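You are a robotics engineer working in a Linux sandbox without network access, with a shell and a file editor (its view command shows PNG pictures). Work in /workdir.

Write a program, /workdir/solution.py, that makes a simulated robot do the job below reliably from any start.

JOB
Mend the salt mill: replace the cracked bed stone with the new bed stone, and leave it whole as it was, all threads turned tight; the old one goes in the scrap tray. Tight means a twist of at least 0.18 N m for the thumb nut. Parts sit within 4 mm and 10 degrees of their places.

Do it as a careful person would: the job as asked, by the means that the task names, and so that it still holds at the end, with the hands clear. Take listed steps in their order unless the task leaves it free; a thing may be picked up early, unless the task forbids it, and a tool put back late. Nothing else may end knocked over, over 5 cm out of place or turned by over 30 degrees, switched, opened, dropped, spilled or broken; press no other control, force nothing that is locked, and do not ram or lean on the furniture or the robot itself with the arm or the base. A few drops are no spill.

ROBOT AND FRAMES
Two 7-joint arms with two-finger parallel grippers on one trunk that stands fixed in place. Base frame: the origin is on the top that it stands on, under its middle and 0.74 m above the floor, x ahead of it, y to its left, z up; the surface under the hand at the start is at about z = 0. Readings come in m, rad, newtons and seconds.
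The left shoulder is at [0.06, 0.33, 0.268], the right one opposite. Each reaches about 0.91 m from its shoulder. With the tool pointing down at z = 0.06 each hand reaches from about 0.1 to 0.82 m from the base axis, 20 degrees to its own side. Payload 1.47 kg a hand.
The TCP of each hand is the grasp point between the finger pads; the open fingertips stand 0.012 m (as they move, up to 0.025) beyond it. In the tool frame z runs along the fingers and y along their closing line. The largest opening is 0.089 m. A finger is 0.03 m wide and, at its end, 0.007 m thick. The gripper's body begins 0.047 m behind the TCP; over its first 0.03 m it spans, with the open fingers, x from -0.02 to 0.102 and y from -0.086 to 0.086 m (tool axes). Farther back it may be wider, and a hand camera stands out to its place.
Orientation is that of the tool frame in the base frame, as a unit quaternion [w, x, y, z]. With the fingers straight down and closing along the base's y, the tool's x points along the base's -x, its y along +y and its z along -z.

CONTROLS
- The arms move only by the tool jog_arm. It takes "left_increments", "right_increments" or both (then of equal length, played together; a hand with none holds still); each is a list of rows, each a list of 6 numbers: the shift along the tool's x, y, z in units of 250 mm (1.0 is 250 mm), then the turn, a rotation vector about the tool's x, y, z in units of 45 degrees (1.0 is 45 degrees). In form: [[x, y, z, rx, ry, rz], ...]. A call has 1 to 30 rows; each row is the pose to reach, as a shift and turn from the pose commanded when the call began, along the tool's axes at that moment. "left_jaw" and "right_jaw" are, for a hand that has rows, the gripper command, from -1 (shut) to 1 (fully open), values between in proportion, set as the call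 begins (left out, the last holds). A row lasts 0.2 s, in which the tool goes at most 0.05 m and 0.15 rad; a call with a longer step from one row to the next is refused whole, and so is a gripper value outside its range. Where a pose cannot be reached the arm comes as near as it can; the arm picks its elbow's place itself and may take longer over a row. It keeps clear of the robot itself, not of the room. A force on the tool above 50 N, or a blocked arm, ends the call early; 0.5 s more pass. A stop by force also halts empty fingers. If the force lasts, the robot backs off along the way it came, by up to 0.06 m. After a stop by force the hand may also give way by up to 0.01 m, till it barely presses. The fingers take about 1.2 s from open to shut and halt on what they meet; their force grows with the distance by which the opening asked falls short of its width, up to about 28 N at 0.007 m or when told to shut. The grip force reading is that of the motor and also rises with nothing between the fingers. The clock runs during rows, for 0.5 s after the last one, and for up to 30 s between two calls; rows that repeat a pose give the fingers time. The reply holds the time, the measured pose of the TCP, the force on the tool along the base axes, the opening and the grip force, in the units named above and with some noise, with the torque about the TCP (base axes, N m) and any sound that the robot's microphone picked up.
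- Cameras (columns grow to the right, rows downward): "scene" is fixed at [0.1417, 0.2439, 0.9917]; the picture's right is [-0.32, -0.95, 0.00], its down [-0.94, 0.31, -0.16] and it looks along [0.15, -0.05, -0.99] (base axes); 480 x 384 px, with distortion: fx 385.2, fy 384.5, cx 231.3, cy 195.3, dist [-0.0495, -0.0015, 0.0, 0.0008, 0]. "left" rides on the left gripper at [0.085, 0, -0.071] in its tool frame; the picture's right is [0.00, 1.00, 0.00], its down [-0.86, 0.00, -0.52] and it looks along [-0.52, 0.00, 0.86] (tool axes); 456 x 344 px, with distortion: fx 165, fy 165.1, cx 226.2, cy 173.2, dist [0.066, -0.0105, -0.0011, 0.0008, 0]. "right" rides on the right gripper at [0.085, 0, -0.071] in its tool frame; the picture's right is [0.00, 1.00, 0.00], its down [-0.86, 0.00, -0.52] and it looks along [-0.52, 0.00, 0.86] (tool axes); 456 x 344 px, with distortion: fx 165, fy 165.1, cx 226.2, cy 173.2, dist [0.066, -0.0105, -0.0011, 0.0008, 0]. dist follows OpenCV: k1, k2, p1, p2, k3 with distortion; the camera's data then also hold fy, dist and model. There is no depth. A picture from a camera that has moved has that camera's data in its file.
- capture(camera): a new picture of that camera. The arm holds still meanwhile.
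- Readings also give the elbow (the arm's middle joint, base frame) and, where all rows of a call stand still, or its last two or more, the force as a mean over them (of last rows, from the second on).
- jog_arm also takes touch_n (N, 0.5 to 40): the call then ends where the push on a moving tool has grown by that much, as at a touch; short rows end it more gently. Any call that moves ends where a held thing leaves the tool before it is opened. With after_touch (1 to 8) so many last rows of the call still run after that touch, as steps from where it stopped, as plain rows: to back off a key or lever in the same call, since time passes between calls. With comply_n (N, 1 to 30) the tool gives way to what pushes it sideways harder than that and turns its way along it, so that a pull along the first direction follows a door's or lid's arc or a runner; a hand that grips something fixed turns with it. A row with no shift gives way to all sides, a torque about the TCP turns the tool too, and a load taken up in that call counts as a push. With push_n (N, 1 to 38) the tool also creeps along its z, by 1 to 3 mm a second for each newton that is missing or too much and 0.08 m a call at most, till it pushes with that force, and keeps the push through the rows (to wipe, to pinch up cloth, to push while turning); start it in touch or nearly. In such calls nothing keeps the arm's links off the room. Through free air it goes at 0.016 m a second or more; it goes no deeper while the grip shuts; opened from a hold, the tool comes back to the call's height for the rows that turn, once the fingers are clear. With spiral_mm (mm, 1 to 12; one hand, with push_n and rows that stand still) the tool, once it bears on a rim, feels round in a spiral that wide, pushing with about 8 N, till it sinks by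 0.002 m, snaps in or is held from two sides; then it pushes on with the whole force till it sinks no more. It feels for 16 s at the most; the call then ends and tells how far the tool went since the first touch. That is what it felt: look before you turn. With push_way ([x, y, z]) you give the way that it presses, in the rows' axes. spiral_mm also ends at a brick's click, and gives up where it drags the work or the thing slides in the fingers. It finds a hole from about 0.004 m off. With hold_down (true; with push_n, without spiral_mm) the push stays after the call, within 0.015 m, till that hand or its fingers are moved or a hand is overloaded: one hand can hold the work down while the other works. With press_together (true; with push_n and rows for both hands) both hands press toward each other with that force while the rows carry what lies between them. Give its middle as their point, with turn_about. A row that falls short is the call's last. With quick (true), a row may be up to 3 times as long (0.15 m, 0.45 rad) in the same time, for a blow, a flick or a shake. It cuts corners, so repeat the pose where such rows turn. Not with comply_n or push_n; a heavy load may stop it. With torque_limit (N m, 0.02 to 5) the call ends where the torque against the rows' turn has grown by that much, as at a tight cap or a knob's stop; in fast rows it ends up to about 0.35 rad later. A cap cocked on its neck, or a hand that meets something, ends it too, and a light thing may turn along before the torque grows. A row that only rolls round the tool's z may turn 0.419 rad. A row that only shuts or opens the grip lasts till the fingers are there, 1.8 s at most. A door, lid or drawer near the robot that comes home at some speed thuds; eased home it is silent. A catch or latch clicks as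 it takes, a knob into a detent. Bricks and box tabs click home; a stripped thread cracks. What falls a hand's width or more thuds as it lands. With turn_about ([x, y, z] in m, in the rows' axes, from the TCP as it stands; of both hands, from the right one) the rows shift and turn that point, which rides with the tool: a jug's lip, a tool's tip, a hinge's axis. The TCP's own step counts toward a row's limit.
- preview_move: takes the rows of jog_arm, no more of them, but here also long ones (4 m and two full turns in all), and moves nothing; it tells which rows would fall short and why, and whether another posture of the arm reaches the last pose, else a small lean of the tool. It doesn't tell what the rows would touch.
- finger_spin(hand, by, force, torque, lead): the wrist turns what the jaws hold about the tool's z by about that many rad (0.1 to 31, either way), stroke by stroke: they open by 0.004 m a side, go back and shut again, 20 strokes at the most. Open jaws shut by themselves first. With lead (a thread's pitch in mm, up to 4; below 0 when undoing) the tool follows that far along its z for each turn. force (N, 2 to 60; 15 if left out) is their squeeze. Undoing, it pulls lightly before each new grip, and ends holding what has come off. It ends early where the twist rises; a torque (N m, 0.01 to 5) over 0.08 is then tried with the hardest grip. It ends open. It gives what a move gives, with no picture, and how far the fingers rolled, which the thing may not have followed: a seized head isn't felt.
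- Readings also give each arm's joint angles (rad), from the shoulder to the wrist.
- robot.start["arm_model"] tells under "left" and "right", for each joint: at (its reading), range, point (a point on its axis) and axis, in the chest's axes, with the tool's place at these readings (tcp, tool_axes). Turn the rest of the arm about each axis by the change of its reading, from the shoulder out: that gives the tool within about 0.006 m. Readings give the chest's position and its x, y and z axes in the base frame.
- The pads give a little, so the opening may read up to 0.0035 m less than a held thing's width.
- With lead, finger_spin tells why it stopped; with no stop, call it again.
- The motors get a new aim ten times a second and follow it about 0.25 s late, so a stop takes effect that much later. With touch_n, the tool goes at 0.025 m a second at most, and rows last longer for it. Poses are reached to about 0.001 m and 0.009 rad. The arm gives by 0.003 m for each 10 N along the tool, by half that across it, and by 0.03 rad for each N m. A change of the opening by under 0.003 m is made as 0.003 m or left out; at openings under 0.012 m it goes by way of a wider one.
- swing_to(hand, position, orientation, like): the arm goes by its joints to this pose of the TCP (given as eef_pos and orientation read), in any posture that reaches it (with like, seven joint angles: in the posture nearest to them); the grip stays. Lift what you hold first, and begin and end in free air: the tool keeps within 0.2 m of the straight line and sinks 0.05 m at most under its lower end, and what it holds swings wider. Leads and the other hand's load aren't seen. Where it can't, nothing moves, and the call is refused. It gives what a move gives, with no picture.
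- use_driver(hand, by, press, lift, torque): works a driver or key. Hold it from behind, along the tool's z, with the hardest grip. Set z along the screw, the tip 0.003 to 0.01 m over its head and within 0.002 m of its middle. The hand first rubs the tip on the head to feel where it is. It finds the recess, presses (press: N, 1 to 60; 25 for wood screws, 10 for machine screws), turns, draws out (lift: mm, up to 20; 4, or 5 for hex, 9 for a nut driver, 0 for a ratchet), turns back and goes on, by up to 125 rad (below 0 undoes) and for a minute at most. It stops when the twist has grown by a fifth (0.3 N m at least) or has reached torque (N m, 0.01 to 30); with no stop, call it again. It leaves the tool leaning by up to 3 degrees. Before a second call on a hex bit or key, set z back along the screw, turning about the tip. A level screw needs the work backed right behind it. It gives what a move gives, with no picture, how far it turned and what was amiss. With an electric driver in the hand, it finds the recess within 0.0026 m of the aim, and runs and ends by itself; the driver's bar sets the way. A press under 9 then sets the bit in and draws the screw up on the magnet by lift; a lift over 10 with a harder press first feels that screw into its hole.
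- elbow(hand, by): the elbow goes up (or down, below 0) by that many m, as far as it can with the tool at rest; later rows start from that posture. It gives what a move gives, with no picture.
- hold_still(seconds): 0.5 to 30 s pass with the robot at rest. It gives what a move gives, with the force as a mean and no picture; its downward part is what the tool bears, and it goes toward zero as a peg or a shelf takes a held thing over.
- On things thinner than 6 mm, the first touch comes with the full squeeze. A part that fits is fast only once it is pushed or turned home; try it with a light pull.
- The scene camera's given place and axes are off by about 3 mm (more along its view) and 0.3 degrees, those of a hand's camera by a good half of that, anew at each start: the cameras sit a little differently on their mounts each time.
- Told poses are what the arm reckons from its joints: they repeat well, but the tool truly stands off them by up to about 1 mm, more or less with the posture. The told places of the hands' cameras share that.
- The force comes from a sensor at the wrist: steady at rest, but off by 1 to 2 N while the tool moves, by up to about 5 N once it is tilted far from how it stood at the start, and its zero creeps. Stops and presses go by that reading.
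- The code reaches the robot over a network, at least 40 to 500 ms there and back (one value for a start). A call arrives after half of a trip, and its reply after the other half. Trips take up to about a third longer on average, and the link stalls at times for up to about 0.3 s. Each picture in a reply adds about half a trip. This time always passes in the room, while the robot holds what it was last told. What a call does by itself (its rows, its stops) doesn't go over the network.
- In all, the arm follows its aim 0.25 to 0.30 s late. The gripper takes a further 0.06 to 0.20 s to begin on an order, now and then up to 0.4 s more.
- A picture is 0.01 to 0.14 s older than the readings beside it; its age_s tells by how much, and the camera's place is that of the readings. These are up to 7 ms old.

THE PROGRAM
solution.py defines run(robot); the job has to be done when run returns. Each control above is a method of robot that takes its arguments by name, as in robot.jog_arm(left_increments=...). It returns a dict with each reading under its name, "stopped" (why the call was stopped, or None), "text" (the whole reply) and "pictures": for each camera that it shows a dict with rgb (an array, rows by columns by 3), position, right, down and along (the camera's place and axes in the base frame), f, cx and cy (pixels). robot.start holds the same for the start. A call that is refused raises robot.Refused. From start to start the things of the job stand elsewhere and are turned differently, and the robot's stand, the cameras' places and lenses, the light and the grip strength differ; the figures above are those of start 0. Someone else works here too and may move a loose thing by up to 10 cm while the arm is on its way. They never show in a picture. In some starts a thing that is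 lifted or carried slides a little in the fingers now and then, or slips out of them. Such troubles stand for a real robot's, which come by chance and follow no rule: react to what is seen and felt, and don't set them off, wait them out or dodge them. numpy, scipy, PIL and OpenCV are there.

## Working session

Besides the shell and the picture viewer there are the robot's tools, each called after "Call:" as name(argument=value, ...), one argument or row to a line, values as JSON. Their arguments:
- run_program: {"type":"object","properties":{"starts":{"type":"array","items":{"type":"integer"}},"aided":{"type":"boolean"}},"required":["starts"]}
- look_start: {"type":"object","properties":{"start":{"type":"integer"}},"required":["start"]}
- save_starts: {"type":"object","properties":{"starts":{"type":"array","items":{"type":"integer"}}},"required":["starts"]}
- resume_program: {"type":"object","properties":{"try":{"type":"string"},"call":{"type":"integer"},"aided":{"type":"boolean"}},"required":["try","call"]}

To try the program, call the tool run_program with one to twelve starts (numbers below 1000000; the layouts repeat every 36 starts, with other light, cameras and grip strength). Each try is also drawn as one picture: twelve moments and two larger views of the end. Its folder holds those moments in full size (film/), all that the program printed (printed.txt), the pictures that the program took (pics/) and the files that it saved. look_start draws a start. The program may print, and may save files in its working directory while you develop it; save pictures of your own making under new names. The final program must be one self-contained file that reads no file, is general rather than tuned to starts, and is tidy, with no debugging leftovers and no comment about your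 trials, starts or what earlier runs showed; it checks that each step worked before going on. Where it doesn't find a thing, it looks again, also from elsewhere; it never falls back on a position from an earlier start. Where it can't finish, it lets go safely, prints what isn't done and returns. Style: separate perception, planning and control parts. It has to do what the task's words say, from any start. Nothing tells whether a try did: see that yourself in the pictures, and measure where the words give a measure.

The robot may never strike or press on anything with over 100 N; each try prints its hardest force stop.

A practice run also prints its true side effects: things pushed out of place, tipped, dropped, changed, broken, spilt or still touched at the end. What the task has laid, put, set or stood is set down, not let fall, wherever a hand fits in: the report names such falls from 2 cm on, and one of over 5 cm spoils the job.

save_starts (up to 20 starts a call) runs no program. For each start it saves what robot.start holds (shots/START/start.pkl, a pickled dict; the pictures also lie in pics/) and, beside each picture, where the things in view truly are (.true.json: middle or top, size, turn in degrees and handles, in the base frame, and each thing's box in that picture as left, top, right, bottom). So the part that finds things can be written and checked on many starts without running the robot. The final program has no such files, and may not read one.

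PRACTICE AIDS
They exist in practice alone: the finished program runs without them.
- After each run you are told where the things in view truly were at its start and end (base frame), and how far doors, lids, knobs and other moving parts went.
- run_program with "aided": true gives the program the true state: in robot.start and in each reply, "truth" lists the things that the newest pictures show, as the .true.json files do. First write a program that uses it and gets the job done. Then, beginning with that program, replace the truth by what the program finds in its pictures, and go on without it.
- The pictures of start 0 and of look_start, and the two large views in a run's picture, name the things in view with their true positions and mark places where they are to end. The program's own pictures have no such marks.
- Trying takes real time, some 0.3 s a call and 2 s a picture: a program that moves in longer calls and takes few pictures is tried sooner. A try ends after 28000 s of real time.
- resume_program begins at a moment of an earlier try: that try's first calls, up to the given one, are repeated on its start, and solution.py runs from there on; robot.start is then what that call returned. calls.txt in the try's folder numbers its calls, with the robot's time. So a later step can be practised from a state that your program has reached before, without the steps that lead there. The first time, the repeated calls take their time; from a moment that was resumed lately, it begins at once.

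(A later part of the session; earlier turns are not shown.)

```bash
cd /workdir; sed -n 250,286p src/b_see.py; cat src/c_plan.py
```

```text
        weights = [2.0 if colour == shape.main_colour else 1.0 for colour in shape.specks]
        points, facets = shape.halo
        outside = 1.5 * mean(self.likeness(shape.main_colour), points, shape.facing(places, self.eye, facets).sum(2) == 1)
        return np.average(inside, 0, weights) - outside

    def outline(self, shape, place, others):
        """The marks of a shape that should show as edges: on its silhouette, and on its creases."""
        facing = shape.facing(place, self.eye)[shape.beside]
        marks = np.flatnonzero(facing.any(1) & (shape.creased | ~facing.all(1)))
        points = placed(shape.marks[marks], place)
        return marks[self.shows(points, [(shape, place), *others])]

    def edges(self, shape, place, reach, others):
        """Looks across a shape's outline, so many pixels to either side, for the picture's own edges.

        Gives the marks, the edges' pixels and normals, how far off they lie, the length of each, and its strength.
        """
        marks = self.outline(shape, place, others)
        if not len(marks):
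            return None
        pixels = self.pixels(placed(shape.marks[marks], place))
        runs = self.pixels(placed(shape.marks[marks] + shape.runs[marks], place)) - pixels
        lengths = np.linalg.norm(runs, axis=1) + 1e-6
        normals = runs[:, ::-1] * [1, -1] / lengths[:, None]
        steps = np.arange(-reach - 1.5, reach + 1.6, 0.5)
        across = pixels[:, None] + steps[:, None] * normals[:, None]
        strips = np.mean([self.sample(self.contrasts, across + share * runs[:, None]) for share in (-0.33, 0, 0.33)], 0)
        slopes = np.linalg.norm(strips[:, 4:] - strips[:, :-4], axis=2) / (strips[..., 2].mean(1, keepdims=True) + 30)
        before, here, after = slopes[:, :-2], slopes[:, 1:-1], slopes[:, 2:]
        appeal = np.sqrt(here) * (here >= np.maximum(before, after)) * np.exp(-(steps[3:-3] / reach) ** 2)
        best = np.arange(len(marks)), appeal.argmax(1)
        offsets = steps[3:-3][best[1]] + 0.25 * ((after - before) / (2 * here - before - after + 1e-9))[best].clip(-1, 1)
        strengths = (here ** 2 / (here ** 2 + 0.12 ** 2) * (appeal > 0))[best]
        return Edges(shape.marks[marks], pixels + offsets[:, None] * normals, normals, offsets, lengths, strengths)


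def fit(shape, place, slack, views, others=(), reaches=(5, 3, 2, 2), mount_slack=np.zeros((0, 6))):
# =============================================================================================
# Planning: where a hand can stand, and how it gets there without touching anything
# =============================================================================================


class Chain:
    """One arm's kinematics, for many postures at once."""
    LOCKED_SHOULDER = 0.55     # an upright upper arm, swivelled by a right angle, cannot follow a jog

    def __init__(self, model, chest):
        self.zero = np.array(model['at'])
        self.points = np.array(model['point']) + chest
        self.axes = np.array(model['axis']) / np.linalg.norm(model['axis'], axis=1, keepdims=True)
        self.tcp = np.array(model['tcp']) + chest
        self.tool = np.array(model['tool_axes']).T
        self.low, self.high = np.array(model['range']).T
        self.low[3], self.low[5] = 0.48, 0.15      # keeps off a straight elbow and a straight wrist
        self.foot = self.points[0, :2]

    def forward(self, q):
        """TCP, tool axes, and each joint's point and axis."""
        turn, shift = np.tile(np.eye(3), (len(q), 1, 1)), np.zeros((len(q), 3))
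        points, axes = [], []
        for i in range(7):
            points.append(turn @ self.points[i] + shift)
            axes.append(turn @ self.axes[i])
            turn = turn @ Rotation.from_rotvec(np.outer(q[:, i] - self.zero[i], self.axes[i])).as_matrix()
            shift = points[-1] - turn @ self.points[i]
        return turn @ self.tcp + shift, turn @ self.tool, np.stack(points, 1), np.stack(axes, 1)

    def solve(self, q, poses, steps, keep_swivel=False):
        """Least joint motion toward the poses, as the robot's own jog makes it. Also what is left."""
        q, wanted = np.array(q, float), attitude(poses)
        for _ in range(steps):
            tcp, tool, points, axes = self.forward(q)
            twist = Rotation.from_matrix(wanted @ tool.transpose(0, 2, 1)).as_rotvec()
            error = np.hstack([poses[:, :3] - tcp, 0.3 * twist])
            jacobian = np.concatenate([np.cross(axes, tcp[:, None] - points), 0.3 * axes], 2)
            if keep_swivel:
                jacobian[:, 2] = 0
            normal = jacobian.transpose(0, 2, 1) @ jacobian + 1e-5 * np.eye(6)
            step = (jacobian @ np.linalg.solve(normal, error[..., None]))[..., 0]
            q += step * np.minimum(1, 0.5 / (np.abs(step).max(1, keepdims=True) + 1e-9))
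        return q, np.linalg.norm(error, axis=1)

    def track(self, q, paths):
        """The postures along paths (N, steps, 5); NaN from where a path is lost."""
        postures, lost = [], np.zeros(len(paths), bool)
        q = np.broadcast_to(q, (len(paths), 7))
        for poses in paths.transpose(1, 0, 2):
            q, left = self.solve(q, poses, 4)
            lost |= (left > 0.002) | (np.hypot(np.sin(q[:, 1]), np.cos(q[:, 2])) < self.LOCKED_SHOULDER)
            postures.append(np.where(lost[:, None], np.nan, q))
        return np.stack(postures, 1)

    def postures(self, poses):
        """Elbow-up postures (swivels, N, 7) that reach the poses; NaN where there is none."""
        offset = poses[:, :2] - self.foot
        seed = np.tile([0.0, 0.0, 0.0, 2.2, 0.0, 1.0, 0.0], (len(poses), 1))
        seed[:, 0] = np.arctan2(offset[:, 1], offset[:, 0]) * self.axes[0, 2]
        found = [self.solve(seed, poses, 20, keep_swivel=True)]
        for way in (0.45, -0.45):
            q = found[0][0]
            for _ in range(3):
                found.append(self.solve(q + way * np.eye(7)[2], poses, 6, keep_swivel=True))
                q = found[-1][0]
        q = np.array([np.where(left[:, None] < 0.002, q, np.nan) for q, left in found])
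        q[..., 6] = wrap(q[..., 6])
        return q

    def balls(self, q, hand):
        """Balls (x, y, z, radius) that cover the arm from its upper link on; the hand's come last."""
        tcp, tool, points, axes = self.forward(q)
        shoulder, upper, elbow, wrist, flange = (points[:, i] for i in (0, 2, 3, 5, 6))
        forearm = axes[:, 4] * np.sign(np.sum(axes[:, 4] * (wrist - elbow), 1, keepdims=True))
        links = [(shoulder - 0.06 * axes[:, 1], 0.06), (0.7 * shoulder + 0.3 * upper - 0.05 * axes[:, 1], 0.06),
                 (0.35 * shoulder + 0.65 * upper, 0.065), (elbow, 0.08)]
        links += [(wrist - back * forearm, 0.06) for back in (0.27, 0.18, 0.09, 0.0)]
        links += [(flange - back * tool[:, :, 2], 0.05) for back in (0.097, 0.03)]
        centres = np.concatenate([np.stack([centre for centre, _ in links], 1),
                                  tcp[:, None] + hand[:, :3] @ tool.transpose(0, 2, 1)], 1)
        radii = np.r_[[radius for _, radius in links], hand[:, 3]]
        return np.concatenate([centres, np.broadcast_to(radii[:, None], centres.shape[:2] + (1,))], 2)


def hand_balls(gap):
    """Balls that cover a hand, in the tool's frame."""
    tip, half = fingertip(gap), gap / 2
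    balls = [(0, 0, -0.17, 0.045), (0.088, 0, -0.075, 0.022), (0.055, 0, -0.1, 0.02), (-0.04, 0, -0.12, 0.025)]
    for side in (1, -1):
        balls += [(x, side * (half + 0.004), tip - 0.004, 0.005) for x in (0.011, -0.011)]
        balls += [(0, side * (half + 0.006), tip - 0.028, 0.017), (0, side * (half + 0.02), tip - 0.06, 0.022),
                  (0, side * 0.025, -0.09, 0.04), (0, side * 0.015, -0.125, 0.042)]
    return np.array(balls)


def solid(place, top, ahead=0.0, half=(0.0, 0.0), radius=0.0):
    """An upright box with rounded corners, or a post, that stands on the table."""
    x, y, _, yaw = place[:4]
    return x + ahead * np.cos(yaw), y + ahead * np.sin(yaw), yaw, *half, radius, top


def distance_to(solids, balls):
    """The gaps (..., balls, solids) between balls and solids."""
    x, y, yaw, long, wide, radius, top = np.array(solids, np.float32).T
    bx, by, bz, size = np.moveaxis(balls.astype(np.float32), -1, 0)[..., None]
    along = np.abs((bx - x) * np.cos(yaw) + (by - y) * np.sin(yaw)) - long
    across = np.abs((by - y) * np.cos(yaw) - (bx - x) * np.sin(yaw)) - wide
    flat = np.hypot(np.maximum(along, 0), np.maximum(across, 0)) - radius
    return np.hypot(np.maximum(flat, 0), np.maximum(bz - top, 0)) - size


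class Room:
    """What is known to stand about, and where."""

    def __init__(self):
        self.feet = []             # of the arms
        self.mill = self.tray = self.leaflet = None
        self.places = {}           # of the parts that are not in a hand
        self.resting_arm = None    # its balls

    def is_on_axis(self, place):
        return self.mill is not None and np.linalg.norm(place[:2] - self.mill[:2]) < 0.012

    def is_mounted(self, part):
        return part in self.places and self.is_on_axis(self.places[part])

    def is_seated(self, part):
        if not self.is_mounted(part):
            return False
        error = self.places[part] - at_height(self.mill, part.seat)
        return abs(error[2]) < 0.006 and (part is not CRANK or abs(wrap(error[3])) < np.radians(10))

    def is_scrapped(self, part):
        if part not in self.places:
            return False
        offset = (self.places[part] - self.tray)[:3] @ turn_z(self.tray[3])
        return np.abs(offset[:2]).max() < TRAY_HALF - part.radius + 0.002

    def ground(self, points):
        """The height of what a thing would lie on, at each of the points."""
        heights = np.zeros(points.shape[:-1])
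        for place, half, top in ((self.tray, TRAY_HALF, TRAY_FLOOR), (self.mill, PLATE_HALF, PLATE_TOP), (self.mill, BASE_HALF, BASE_TOP)):
            if place is not None:
                heights = np.where(np.all(np.abs((points - place[:3]) @ turn_z(place[3]))[..., :2] < half, -1), top, heights)
        return heights

    def fixed_balls(self):
        """Balls that cover the robot's trunk and the feet of its arms."""
        feet = [(*foot, z, 0.06) for foot in self.feet for z in np.arange(0.02, 0.3, 0.06)]
        mast = [(-0.25 * (z - 0.11), 0, z, 0.018) for z in np.arange(0.14, 0.9, 0.03)]
        return np.array([(0, 0, 0.03, 0.04), *((x, 0, 0.1, 0.028) for x in (0.05, 0.0, -0.04, -0.08)), *mast, *feet])

    def solids(self, ignore=()):
        """All solids but those of the things named; 'mill' takes in the parts that are on it."""
        origin = np.zeros(4)
        solids = [solid(origin, 0.07, radius=0.05), solid(origin, 0.115, -0.02, (0.09, 0.026))]
        solids += [solid(origin, z + 0.06, -0.25 * (z - 0.11), radius=0.025) for z in np.arange(0.14, 0.9, 0.1)]
        if self.mill is not None and 'mill' not in ignore:
            solids += [solid(self.mill, 0.008, half=PLATE_HALF), solid(self.mill, 0.03, half=(BASE_HALF, BASE_HALF)),
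                       solid(self.mill[:4] - [0, 0, 0, np.pi / 2], 0.02, BASE_HALF, (0.022, 0.04)),
                       solid(self.mill, SPINDLE_TOP, radius=0.008)]
        if self.tray is not None and 'tray' not in ignore:
            solids.append(solid(self.tray, TRAY_RIM, half=(TRAY_HALF, TRAY_HALF)))
        if self.leaflet is not None:
            solids += self.leaflet_and_wall()
        for part, place in self.places.items():
            if part in ignore or 'mill' in ignore and self.is_mounted(part):
                continue
            if lean_of(place) > LEVEL:
                solids += [solid((x, y, 0, 0), z + radius, radius=radius) for *middle, radius in part.balls
                           for x, y, z in placed(np.array([middle]), place)]
                continue
            solids.append(solid(place, place[2] + part.height, radius=part.radius))
            if part is CRANK:
                solids += [solid(place, place[2] + part.height, KNOB_REACH / 2, (KNOB_REACH / 2, 0.007)),
                           solid(place, place[2] + KNOB_TOP, KNOB_REACH, radius=KNOB_RADIUS)]
        return solids

    def leaflet_and_wall(self):
        """The leaflet as a stair. The wall runs square to the mill, somewhere behind the leaflet."""
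        steps = 16
        solids = []
        for k in range(steps):
            front = LEAFLET_LEAN * k / steps
            solids.append(solid(self.leaflet, LEAFLET_HIGH * (k + 1) / steps, (front + LEAFLET_DEEP) / 2,
                                ((LEAFLET_DEEP - front) / 2, LEAFLET_HALF), 0.004))
        square = self.leaflet[3] if self.mill is None else self.mill[3]
        askew = wrap(4 * (self.leaflet[3] - square)) / 4
        behind = LEAFLET_DEEP * np.cos(askew) + LEAFLET_HALF * abs(np.sin(askew))
        return solids + [solid(self.leaflet[:4] - [0, 0, 0, askew], 2.0, behind + 1.0, (1.0, 3.0))]

    def clearance(self, balls, ignore=()):
        """The least gap between an arm's balls (..., balls, 4) and anything else, the robot's own feet too."""
        gap = distance_to(self.solids(ignore), balls).min((-1, -2))
        columns = [solid((*foot, 0, 0), 0.32, radius=0.055) for foot in self.feet]
        gap = np.minimum(gap, distance_to(columns, balls[..., 8:, :]).min((-1, -2)))
        apart = np.linalg.norm(balls[..., None, :3] - self.resting_arm[:, :3], axis=-1)
        return np.minimum(gap, (apart - balls[..., None, 3] - self.resting_arm[:, 3] - 0.02).min((-1, -2)))


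def grasp_poses(part, place, yaws=None, offset=None):
    """Hand poses that hold a part at a place. offset: the part from the TCP, along the hand's bearing."""
    if yaws is None:
        yaws = [place[3]] if part is CRANK else place[3] + np.arange(24) * np.pi / 12
    if offset is None:
        offset = [-part.grip_ahead, 0.0, -part.grip_up]
    yaws = np.array(yaws, float)
    return np.column_stack([place[:3] - turn_z(yaws) @ offset, yaws, np.full(len(yaws), part.tilt)])


def righting_turn(place):
    """How far one swing of the hand turns a part toward upright; the hand leans an eighth of that the other way first."""
    return min(lean_of(place), np.radians(80))


def taking_poses(part, place, yaws=None):
    """Hand poses that take a part as it lies. One that lies over is taken by its barrel, with the camera toward its top."""
    if lean_of(place) < LEVEL:
        return grasp_poses(part, place, None if part is CRANK else yaws)
    up, (middle, radius) = axes_of(place)[:, 2], part.barrel
    if lean_of(place) < np.pi - LEVEL:
        yaws = [np.arctan2(-up[1], -up[0])]
    poses = grasp_poses(part, np.r_[placed(middle[None], place)[0], place[3:]], yaws, np.zeros(3))
    poses[:, 4] = -righting_turn(place) / 8
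    depth = min(radius / 2, 0.012, poses[0, 2] - 0.006)        # of the barrel's middle between the pads
    poses[:, :3] -= attitude(poses) @ [-0.007, 0.0, fingertip(2 * radius) - depth]
    return poses


@dataclass
class Way:
    """A way to a pose over a target: jogged along a path, and then, if need be, swung to a pose."""
    cost: float
    target: np.ndarray
    path: np.ndarray
    posture: np.ndarray        # at its end
    swing: np.ndarray = None


class Planner:
    """Chooses poses, postures and paths for one arm."""
    LEAST_GAP, EASY_GAP = 0.004, 0.045
    SWING_COST = 2.5

    def __init__(self, chain, room):
        self.chain, self.room = chain, room
        self.barred = np.zeros((0, 5))     # poses that the arm has turned out not to reach

    def bar(self, pose):
        self.barred = np.vstack([self.barred, pose])

    def strain(self, q, hand, ignore=()):
        """0 for postures (..., 7) with room to spare, more near things or joint limits, inf where barred."""
        flat = q.reshape(-1, 7)
        margin = np.minimum(flat - self.chain.low, self.chain.high - flat) - [0.05, 0.05, 0.05, 0.02, 0.05, 0.05, 0.1]
        fit = margin.min(1) > 0
        strain = np.full(len(flat), np.inf)
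        if fit.any():
            gap = self.room.clearance(self.chain.balls(flat[fit], hand), ignore)
            tight = 3 * np.maximum(0, 1 - gap / self.EASY_GAP) + 1.5 * np.maximum(0, 1 - margin[fit].min(1) / 0.2)
            strain[fit] = np.where(gap > self.LEAST_GAP, tight, np.inf)
        return strain.reshape(q.shape[:-1])

    def stances(self, targets, hover, hand, ignore=()):
        """For each target, the cost and posture of the best stance that can also rise to the hover height."""
        q = self.chain.postures(targets)
        cost = self.strain(q, hand, ignore) + 0.6 * np.abs(np.nan_to_num(q[..., 2]))
        apart = targets[:, None] - self.barred
        failures = np.sum(np.hypot(np.linalg.norm(apart[..., :2], axis=2) / 0.03, wrap(apart[..., 3]) / 0.35) < 1, 1)
        cost += np.where(failures < 2, 5.0 * failures, np.inf)
        swivel, which = np.nonzero(np.isfinite(cost))
        if len(which):
            rise = np.linspace(targets[which], at_height(targets[which], hover), 3, axis=1)[:, 1:]
            cost[swivel, which] += 0.3 * self.strain(self.chain.track(q[swivel, which], rise), hand, ignore).max(1)
        return cost.min(0), q[cost.argmin(0), np.arange(len(targets))]

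    def effort(self, resting_arm):
        """What the whole job would cost this arm, with the other one resting so."""
        room = self.room
        other, room.resting_arm = room.resting_arm, resting_arm
        grips = [(part, place, 'mill' if room.is_mounted(part) else part) for part, place in room.places.items()]
        total = 0.0
        for part, place, ignore in grips + [(OLD_STONE, room.tray, 'tray')]:
            cost, _ = self.stances(grasp_poses(part, place), part.hover, hand_balls(part.opening), [ignore])
            total += min(cost.min(), 100.0 if ignore == 'mill' else 10.0)
        room.resting_arm = other
        return total + 6 * abs(np.linalg.norm(room.mill[:2] - self.chain.foot) - 0.4)

    def spin_range(self, q, pose, hand):
        """How far the hand can turn about the vertical over the mill: clockwise (below 0), and the other way."""
        step = np.array([-0.25, 0.25])
        paths = pose + np.multiply.outer(np.outer(step, np.arange(1, 26)), np.eye(5)[3])
        free = self.strain(self.chain.track(q, paths), hand, ['mill']) < 2.8
        return step * np.cumprod(free, 1).sum(1)

    def ways(self, q, pose, targets, hover, hand, ignore=(), extra_cost=0.0):
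        """Ways from the present posture to the hover height over any of the targets, the best first."""
        cost, postures = self.stances(targets, hover, hand, ignore)
        extra_cost = np.broadcast_to(extra_cost, cost.shape)
        rank = cost + extra_cost + 0.2 * np.abs(np.nan_to_num(postures[:, 6]) - q[6])
        best = [i for i in np.argsort(rank)[:10] if np.isfinite(rank[i])]
        if not best:
            return []
        ways = self.jogged_ways(q, pose, targets[best], hover, hand, ignore, extra_cost[best])
        for i in best[:4]:
            ways += self.swung_ways(q, pose, targets[i], postures[i], hover, hand, rank[i])
        return sorted(ways, key=lambda way: way.cost)

    def jogged_ways(self, q, pose, targets, hover, hand, ignore, extra_cost):
        share = np.linspace(0, 1, 13)
        slope = max(pose[2], hover) * (1 - share) + hover * share
        profiles = [slope, slope + 0.08 * np.sin(np.pi * share), np.maximum(slope, 0.26), np.maximum(slope, 0.36)]
        paths, extra = [], []
        for target, more in zip(targets, extra_cost):
            turn = wrap(target[3] - pose[3])
            for turn, heights, curved in product((turn, turn - np.copysign(2 * np.pi, turn)), profiles, (False, True)):
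                paths.append(self.path(pose, np.r_[target[:3], pose[3] + turn, target[4]], heights, hover, curved))
                extra.append(more)
        paths = np.array(paths)
        postures = self.chain.track(q, paths)
        on_way = self.strain(postures[:, 2:-2], hand).max(1)
        at_end = self.strain(postures[:, -2:], hand, ignore).max(1)
        steps = np.abs(np.diff(paths, axis=1))
        seconds = np.maximum(np.linalg.norm(steps[..., :3], axis=2) / 0.22, steps[..., 3:].max(2) / 0.7).sum(1)
        swivel = np.nan_to_num(postures[:, -1, 2])
        cost = at_end + 0.5 * on_way + 0.12 * seconds + 2 * swivel ** 2 + extra
        return [Way(cost[i], paths[i, -1], paths[i, 1:-2], postures[i, -3])
                for i in np.argsort(cost)[:8] if np.isfinite(cost[i])]

    def path(self, start, end, heights, hover, curved):
        """Up, across at these heights (straight, or in an arc about the arm's foot), down to hover, and to the end."""
        across = at_height(np.linspace(start, end, len(heights)), heights)
        if curved:
            first, last = (complex(*(pose[:2] - self.chain.foot)) for pose in (start, end))
            arc = first * (last / first) ** np.linspace(0, 1, len(across))
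            across[:, :2] = self.chain.foot + np.column_stack([arc.real, arc.imag])
        over = at_height(end, hover)
        return np.vstack([start, (start + across[0]) / 2, across, (across[-1] + over) / 2, over, (over + end) / 2, end])

    def swung_ways(self, q, pose, target, posture, hover, hand, cost):
        """A change of posture, made high up if it can be, because the tool's path is then the robot's own."""
        levels = np.array([0.36, 0.28, 0.22, 0.0])
        firsts = at_height(np.tile(pose, (4, 1)), np.maximum(levels, pose[2]))
        lasts = at_height(np.tile(target, (4, 1)), np.maximum(levels, hover))
        rises = self.chain.track(q, np.linspace(pose, firsts, 5, axis=1))[:, -1]
        rises[firsts[:, 2] == pose[2]] = q
        ends = self.chain.track(posture, np.linspace(target, lasts, 5, axis=1))[:, -1]
        strain = self.strain(np.linspace(rises[:, None], ends[None], 14)[1:], hand).max(0)
        lowness = 6 * np.maximum(0, 0.3 - firsts[:, 2, None]) + 6 * np.maximum(0, 0.3 - lasts[:, 2])
        total = cost + self.SWING_COST + 0.6 * strain + lowness
        i, k = np.unravel_index(np.argmin(total), total.shape)
        return [Way(total[i, k], target, firsts[i, None], ends[k], lasts[k])] if np.isfinite(total[i, k]) else []

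    def detours(self, q, pose, target, hand):
        """Ways to roomy poses, high up and at some distance, from which a target may be easier to get to."""
        toward = np.arctan2(*((pose[:2] + target[:2]) / 2 - self.chain.foot)[::-1])
        stops = np.array([[*(self.chain.foot + radius * turn_z(toward + aside)[:2, 0]), 0.3, yaw, 0.0] for radius, aside, yaw
                          in product((0.3, 0.45), np.linspace(-1, 1, 5), pose[3] + np.arange(6) * np.pi / 3)])
        stops = stops[np.linalg.norm(stops[:, :3] - pose[:3], axis=1) > 0.05]
        return self.ways(q, pose, stops, 0.3, hand, extra_cost=4 * np.linalg.norm(stops[:, :2] - target[:2], axis=1))

    def ways_to_rest(self, q, pose, other_foot):
        """Ways up, in and round the arm's foot, to postures that leave the work and the other arm free."""
        bearing = np.arctan2(*(pose[:2] - self.chain.foot)[::-1])
        top, share = at_height(pose, 0.40), np.linspace(0, 1, 14)
        paths = []
        for sweep, radius, turn in product(np.radians(np.arange(-160, 161, 20)), (0.2, 0.3, 0.42), (-1.5, 0.0, 1.5)):
            arc = np.outer(share, [0, 0, 0, sweep + turn, -pose[4]]) + top
            arc[:, :2] = self.chain.foot + radius * turn_z(bearing + sweep * share)[:, :2, 0]
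            paths.append(np.vstack([np.linspace(pose, arc[0], 5)[1:-1], arc]))
        paths, hand = np.array(paths), hand_balls(FULL_OPENING)
        postures = self.chain.track(q, paths)
        on_way = self.strain(postures[:, 1:], hand).max(1) + 0.3 * np.abs(postures[:, -1] - q).max(1)
        free = np.isfinite(on_way)
        paths, reached, on_way = paths[free], postures[free, -1], on_way[free]
        loose = [place for part, place in self.room.places.items() if not self.room.is_mounted(part)]
        work = [solid(place, 0.6) for place in (self.room.mill, self.room.mill, self.room.tray, *loose, (*other_foot, 0, 0))]
        ways = []
        for swivel in (0.0, 1.2, -1.2, 2.2, -2.2) if len(paths) else ():     # turns the shoulder's housing aside
            last, left = self.chain.solve(reached + swivel * np.array([-1, 0, 1, 0, 0, 0, 0]), paths[:, -1], 12, True)
            gaps = distance_to(work, self.chain.balls(last, hand))
            cost = on_way + self.strain(np.linspace(reached, last, 6), hand).max(0) + np.where(left < 0.002, 0, np.inf)
            cost += 20 * np.maximum(0, 0.4 - gaps[:, 8:].min((1, 2))) + 40 * np.maximum(0, 0.18 - gaps[:, :8, :-1].min(1)).sum(1).clip(0, 0.3)
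            ways += [Way(cost[i] + 1.5 * bool(swivel), paths[i, -1], paths[i], last[i], paths[i, -1] if swivel else None)
                     for i in np.argsort(cost)[:4] if np.isfinite(cost[i])]
        return sorted(ways, key=lambda way: way.cost)

    def spots(self, part, bare, taker_foot):
        """Points of bare table where a part can wait without being in the way, the nearest to the mill first.

        bare: points (N, 3) with the radius of bare table round each. taker_foot: of the arm that will fetch it.
        """
        size = part.footprint
        xy = bare[bare[:, 2] > size + 0.03, :2]
        for foot in (self.chain.foot, taker_foot):
            reach = np.linalg.norm(xy - foot, axis=1)
            xy = xy[(reach > 0.25) & (reach < 0.66)]
        probes = np.column_stack([xy, np.zeros(len(xy)), np.full(len(xy), size)])
        gap = distance_to(self.room.solids([part]), probes).min(1)
        cost = np.linalg.norm(xy - self.room.mill[:2], axis=1) + 5 * np.maximum(0, 0.075 - gap)
        cost += 3 * np.maximum(0, 0.34 - np.linalg.norm(xy[:, None] - self.room.feet, axis=2).min(1))
        if NEW_STONE in self.room.places and not self.room.is_mounted(NEW_STONE):       # a leaning hand needs room
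            cost += 3 * np.maximum(0, 0.13 + size - np.linalg.norm(xy - self.room.places[NEW_STONE][:2], axis=1))
        chosen = []
        for i in np.argsort(cost):
            if gap[i] > 0.03 and len(chosen) < 30 and np.all(np.linalg.norm(xy[i] - xy[chosen], axis=1) > 0.045):
                chosen.append(i)
        return xy[chosen], 8 * cost[chosen]
```

```bash
cd /workdir; sed -n 1,330p src/d_control.py
```

```text
# =============================================================================================
# Control: the arms' moves, and the steps of the job
# =============================================================================================


class Mishap(Exception):
    """A step went wrong; a fresh attempt may mend it."""


class OutOfReach(Mishap):
    """The working arm has no way to a pose."""


class Arm:
    """One arm's readings and its plain moves."""
    STEP, TURN, ROLL = 0.045, 0.135, 0.40      # in a row: shift, turn, and turn about the tool's own axis

    def __init__(self, robot, side, room):
        self.robot, self.side = robot, side
        self.chain = Chain(robot.start['arm_model'][side], np.array(robot.start['chest position']))
        self.planner = Planner(self.chain, room)
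        self.held = None
        self.grasp = None          # the held part's position and axes in the tool's frame
        self.width = None          # of the held part between the pads
        self.tilt = None           # of the hand when it puts the held part down
        self.askew = False         # whether the held part has to be put down and taken afresh
        self.let_go_at = None      # the place where a part last left the fingers
        self.read(robot.start)
        self.aim = self.position, self.axes        # the pose commanded, which rows are reckoned from

    def read(self, reply):
        self.position = np.array(reply[f'{self.side}_eef_pos'])
        self.axes = Rotation.from_quat(np.roll(reply[f'{self.side}_orientation'], -1)).as_matrix()
        self.q = np.array(reply[f'{self.side}_joint angles'])
        self.gap = reply[f'{self.side}_finger_gap']

    @property
    def pose(self):
        return pose_of(self.position, self.axes)

    @property
    def held_place(self):
        position, axes = self.grasp
        return place_of(self.position + self.axes @ position, self.axes @ axes)

    @held_place.setter
    def held_place(self, place):
        self.grasp = (place[:3] - self.position) @ self.axes, self.axes.T @ axes_of(place)

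    @property
    def hold(self):
        """The held part's place from the TCP and along the hand's bearing, when the hand leans to put it down."""
        return place_of(*(attitude([0, 0, 0, 0, self.tilt]) @ own for own in self.grasp))

    @property
    def depth(self):
        """How far the held part then reaches below the TCP."""
        return -placed(SHAPES[self.held].corners[:, 0], self.hold)[:, 2].min()

    def hand(self, gap=None):
        """Balls that cover the hand and the part in it, in the tool's frame."""
        load = [(*self.grasp[0] + self.grasp[1] @ middle, radius) for *middle, radius in (self.held.balls if self.held else ())]
        return np.vstack([hand_balls(gap or self.gap), *load])

    def balls(self):
        return self.chain.balls(self.q[None], hand_balls(self.gap))[0]

    def order(self, control, **arguments):
        try:
            reply = getattr(self.robot, control)(**arguments)
        except self.robot.Refused as refusal:
            raise Mishap(f'{control} was refused: {refusal}') from None
        self.read(reply)
        return reply

    def rows(self, poses):
        position, axes = self.aim
        turns = Rotation.from_matrix(axes.T @ attitude(poses)).as_rotvec()
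        for before, turn in zip(turns, turns[1:]):
            if np.linalg.norm(turn - before) > np.pi:
                turn *= 1 - 2 * np.pi / (np.linalg.norm(turn) + 1e-9)
        return np.hstack([(poses[:, :3] - position) @ axes / 0.25, turns / (np.pi / 4)])

    def jog(self, rows, opening=None, **options):
        """Plays rows; tells whether they were stopped. Raises if the held part is gone."""
        options[f'{self.side}_increments'] = rows.tolist()
        if opening is not None:
            options[f'{self.side}_jaw'] = float(np.clip(2 * opening / FULL_OPENING - 1, -1, 1))
        stopped = bool(self.order('jog_arm', **options)['stopped'])
        position, axes = self.aim
        self.settle(position + axes @ rows[-1, :3] * 0.25, axes @ Rotation.from_rotvec(rows[-1, 3:] * np.pi / 4).as_matrix())
        if self.held and self.gap < self.width - 0.005:
            part, self.held, self.let_go_at = self.held, None, self.held_place
            raise Mishap(f'the {part.name} left the fingers')
        return stopped

    def settle(self, position, axes):
        """The pose commanded lies between the one asked for and the one reached, or at the latter after a stop."""
        shift, twist = position - self.position, Rotation.from_matrix(axes @ self.axes.T).as_rotvec()
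        self.aim = (self.position + 0.65 * shift * (np.abs(shift) < 0.0015),
                    Rotation.from_rotvec(0.65 * twist * (np.abs(twist).max() < 0.02)).as_matrix() @ self.axes)

    def follow(self, path, opening=None, step=STEP, **options):
        """Goes along poses at an even pace; tells whether it was stopped."""
        path = np.vstack([pose_of(*self.aim), path])
        path[:, 3] = np.unwrap(path[:, 3])
        legs = np.diff(path, axis=0)
        rows = np.maximum(np.linalg.norm(legs[:, :3], axis=1) / step, np.linalg.norm(legs[:, 3:], axis=1) / self.TURN)
        clock = np.r_[0, np.cumsum(rows + 1e-6)]
        ticks = np.linspace(0, clock[-1], int(clock[-1]) + 2)[1:]
        poses = np.column_stack([np.interp(ticks, clock, column) for column in path.T])
        return any(self.jog(self.rows(some), opening, **options) for some in np.array_split(poses, len(poses) // 29 + 1))

    def is_at(self, pose):
        error = self.pose - pose
        return np.linalg.norm(error[:3]) < 0.003 and max(abs(wrap(error[3])), abs(error[4])) < 0.04

    def arrive(self, pose):
        """Makes up for any lag at the end of a move. The planner is told of a pose that can't be reached."""
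        if not self.is_at(pose) and (self.follow(pose, step=0.02) or not self.is_at(pose)):
            self.planner.bar(pose)
            raise Mishap('the arm fell short of a pose')

    def move(self, path, opening=None, step=STEP):
        """Goes through free air."""
        if self.follow(path, opening, step):
            raise Mishap('the arm was stopped on its way')
        self.arrive(np.atleast_2d(path)[-1])

    def feel(self, pose, force=4.0):
        """Goes gently toward a pose; tells whether it touched something."""
        touched = self.follow(pose, step=0.005, touch_n=force)
        if not touched and np.linalg.norm(self.position - pose[:3]) > 0.006:
            self.planner.bar(pose)
            raise Mishap('the arm fell short of a pose')
        return touched

    def rise(self, z, step=STEP):
        if self.position[2] < z - 0.003:
            self.move(at_height(pose_of(*self.aim), z), step=step)

    def can_follow(self, path):
        try:
            return 'fall short' not in self.robot.preview_move(**{f'{self.side}_increments': self.rows(path).tolist()})['text']
        except self.robot.Refused:
            return False

    def go(self, way, opening=None):
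        """Takes a planned way, unless the robot foresees that it can't."""
        if not self.can_follow(np.vstack([way.path, way.target]) if way.swing is None else way.path):
            return False
        self.move(way.path, opening)
        if way.swing is not None:
            try:
                self.order('swing_to', hand=self.side, position=way.swing[:3].tolist(), like=way.posture.tolist(),
                           orientation=np.roll(Rotation.from_matrix(attitude(way.swing)).as_quat(), 1).tolist())
            except Mishap:
                self.planner.bar(way.target)
                raise
            self.settle(way.swing[:3], attitude(way.swing))
            if not self.is_at(way.swing):
                raise Mishap('the arm was stopped on its way')
        return True

    def roll(self, angle, lead=0.0, rate=ROLL, **options):
        """Turns the upright hand anticlockwise, rising by lead for each turn. Gives the angle made, and any stop."""
        turns = np.linspace(0, angle, int(abs(angle) / rate) + 2)[1:]
        rows = np.outer(turns, [0, 0, -lead / (2 * np.pi) / 0.25, 0, 0, -4 / np.pi])
        q, yaw = self.q, self.pose[3]
        stopped = self.jog(rows, **options)
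        roughly = self.chain.forward(q[None])[3][0, :, 2] @ (self.q - q)
        return roughly + wrap(self.pose[3] - yaw - roughly), stopped

    def search_hole(self, force):
        """Presses straight down and feels round until the held part sinks."""
        self.jog(np.zeros((2, 6)), push_n=force, spiral_mm=4, push_way=(-self.aim[1][2]).tolist())
        self.aim = self.position, self.axes

    def grip(self, part, place):
        askew = lean_of(place) > LEVEL
        self.jog(np.zeros((1, 6)), 0.0)
        if abs(self.gap - (2 * part.barrel[1] if askew else part.width)) > 0.0045:
            self.release(part.opening)
            raise Mishap(f'the fingers did not close on the {part.name}')
        self.held, self.width, self.askew, self.held_place = part, self.gap, askew, place
        self.tilt = 7 / 8 * righting_turn(place) if askew else part.tilt
        position, axes = self.grasp
        position[1] = -(axes @ part.barrel[0])[1]      # the fingers have centred it

    def release(self, opening):
        if self.held:
            self.held, self.let_go_at = None, self.held_place
        self.jog(np.zeros((1, 6)), opening)


class Job:
    """The steps of the job. Each checks its own result and raises a Mishap if that is amiss."""
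    ATTEMPTS = 7
    TOP_OF_THINGS = 0.07       # the tallest loose thing on the table stays under this height
    THREAD_TURNS = THREAD_LENGTH / PITCH

    def __init__(self, robot):
        self.robot = robot
        self.room = Room()
        self.arm, self.other = (Arm(robot, side, self.room) for side in ('left', 'right'))
        self.room.feet = [self.arm.chain.foot, self.other.chain.foot]
        self.room.resting_arm = self.other.balls()
        self.eyes = Eyes(self.room)
        self.fitter = None         # the arm that has measured the mill, and so does all work on it
        self.fallen = set()        # parts that may not be upright
        self.overviews = []        # the views that the things were first found in
        self.bare = None           # points of bare table
        self.stance = {}           # the hand's yaw that each seat on the mill was emptied with

    def steps(self):
        steps = [('find the things', self.survey), ('measure the mill', self.get_ready)]
        steps += [(f'take the {part.name} off', partial(self.move, part, self.lay_aside))
                  for part in (NUT, CRANK, HOPPER, RUNNER)]
        steps += [(f'scrap the {OLD_STONE.name}', partial(self.move, OLD_STONE, self.scrap))]
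        steps += [(f'fit the {part.name}', partial(self.move, part, self.mount)) for part in (NEW_STONE, RUNNER, HOPPER, CRANK)]
        return steps + [(f'screw the {NUT.name} tight', partial(self.move, NUT, self.screw_on)),
                        ('take the hand clear', self.stand_clear)]

    def attempt(self, step):
        """Does a step, afresh after each mishap; tells whether it is done."""
        for _ in range(self.ATTEMPTS):
            try:
                step()
                return True
            except Mishap as mishap:
                print(f'Mishap: {mishap}.')
                self.back_off()
        return False

    def back_off(self):
        """Straight up, to where the planned ways begin."""
        arm = self.arm
        with suppress(Mishap):
            if arm.held in self.room.places or not arm.held and arm.gap < 0.01:
                arm.release(NUT.opening)
            arm.rise((arm.held or NUT).hover, step=0.01)

    def give_up(self):
        """Sets down what is held and takes the hand clear."""
        if self.arm.held:
            self.attempt(lambda: self.arm.held and self.lay_aside(self.arm.held))
        if self.arm.held:
            with suppress(Mishap):
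                self.arm.feel(at_height(self.arm.pose, 0.02))
                self.arm.release(FULL_OPENING)
        self.attempt(self.stand_clear)

    def stand_clear(self):
        arm = self.arm
        arm.rise(NUT.hover)
        self.take_way(arm.planner.detours(arm.q, arm.pose, arm.pose, arm.hand()))

    # ---- getting about, and looking ---------------------------------------------------------

    def swap_arms(self):
        self.arm, self.other = self.other, self.arm
        self.room.resting_arm = self.other.balls()

    def take_way(self, ways, opening=None):
        """Takes the first of the ways that the robot can follow, and gives its target; None if there is none."""
        if self.arm.held:          # is carried low if it can be
            ways = sorted(ways, key=lambda way: way.cost + 18 * way.path[:, 2].max())
        return next((way.target for way in ways[:6] if self.arm.go(way, opening)), None)

    def travel(self, targets, hover, ignore=(), extra_cost=0.0, opening=None):
        """Brings the hand to the hover height over the best of the targets, and gives that one."""
        arm = self.arm
        hand = arm.hand(opening)
        for _ in range(4):
            if not np.isfinite(arm.planner.stances(targets, hover, hand, ignore)[0]).any():
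                break
            target = self.take_way(arm.planner.ways(arm.q, arm.pose, targets, hover, hand, ignore, extra_cost), opening)
            if target is None:
                self.take_way(arm.planner.detours(arm.q, arm.pose, targets[0], hand))
                continue
            if not arm.is_at(at_height(target, hover)):
                arm.move(at_height(target, hover))
            if arm.can_follow(target[None]):
                return target
            arm.planner.bar(target)
        raise OutOfReach(f'the {arm.side} arm has no clear way to where it is needed')

    def ways_to_rest(self):
        return self.arm.planner.ways_to_rest(self.arm.q, self.arm.pose, self.other.chain.foot)

    def hand_over(self):
        """Takes the working arm out of the way, and goes on with the other."""
        self.take_way(self.ways_to_rest())
        self.swap_arms()

    def choose_arm(self):
        """Goes on with the arm that has the easier job once the other is out of its way."""
        efforts = []
        for _ in range(2):
            rest = [way.posture for way in self.ways_to_rest()] + [self.arm.q]
            efforts.append(self.other.planner.effort(self.arm.chain.balls(rest[0][None], hand_balls(FULL_OPENING))[0]))
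            self.swap_arms()
        if efforts[1] < efforts[0]:
            self.swap_arms()
        self.hand_over()

    def view(self, camera, picture):
        balls = np.vstack([self.arm.balls(), self.other.balls(), self.room.fixed_balls()])
        hand = held = None
        for arm in (self.arm, self.other):
            if arm.side == camera:
                hand = fingers(arm.gap), place_of(arm.position, arm.axes)
                held = arm.held and (SHAPES[arm.held], arm.held_place)
        return View(picture, self.eyes.errors[camera], balls, hand, held)

    def look(self):
        side = self.arm.side
        return self.view(side, self.robot.capture(camera=side)['pictures'][side])

    def look_round(self, middle):
        """Yields views of the table: of a point from three sides, then of the ground round it."""
        aims = [(middle, self.arm.pose[3] + k * 2 * np.pi / 3 + np.linspace(-0.8, 0.8, 5)) for k in range(3)]
        aims += [(middle + 0.25 * turn_z(k * np.pi / 3)[:2, 0], np.arange(12) * np.pi / 6) for k in range(6)]
        for point, yaws in aims:
            height = 0.38 if self.room.leaflet is None else 0.26
            targets = np.array([[*(point - 0.03 * turn_z(yaw)[:2, 0]), height, yaw, 0.0] for yaw in yaws])
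            try:
                self.travel(targets, height, opening=None if self.arm.held else FULL_OPENING)
            except Mishap:
                continue
```

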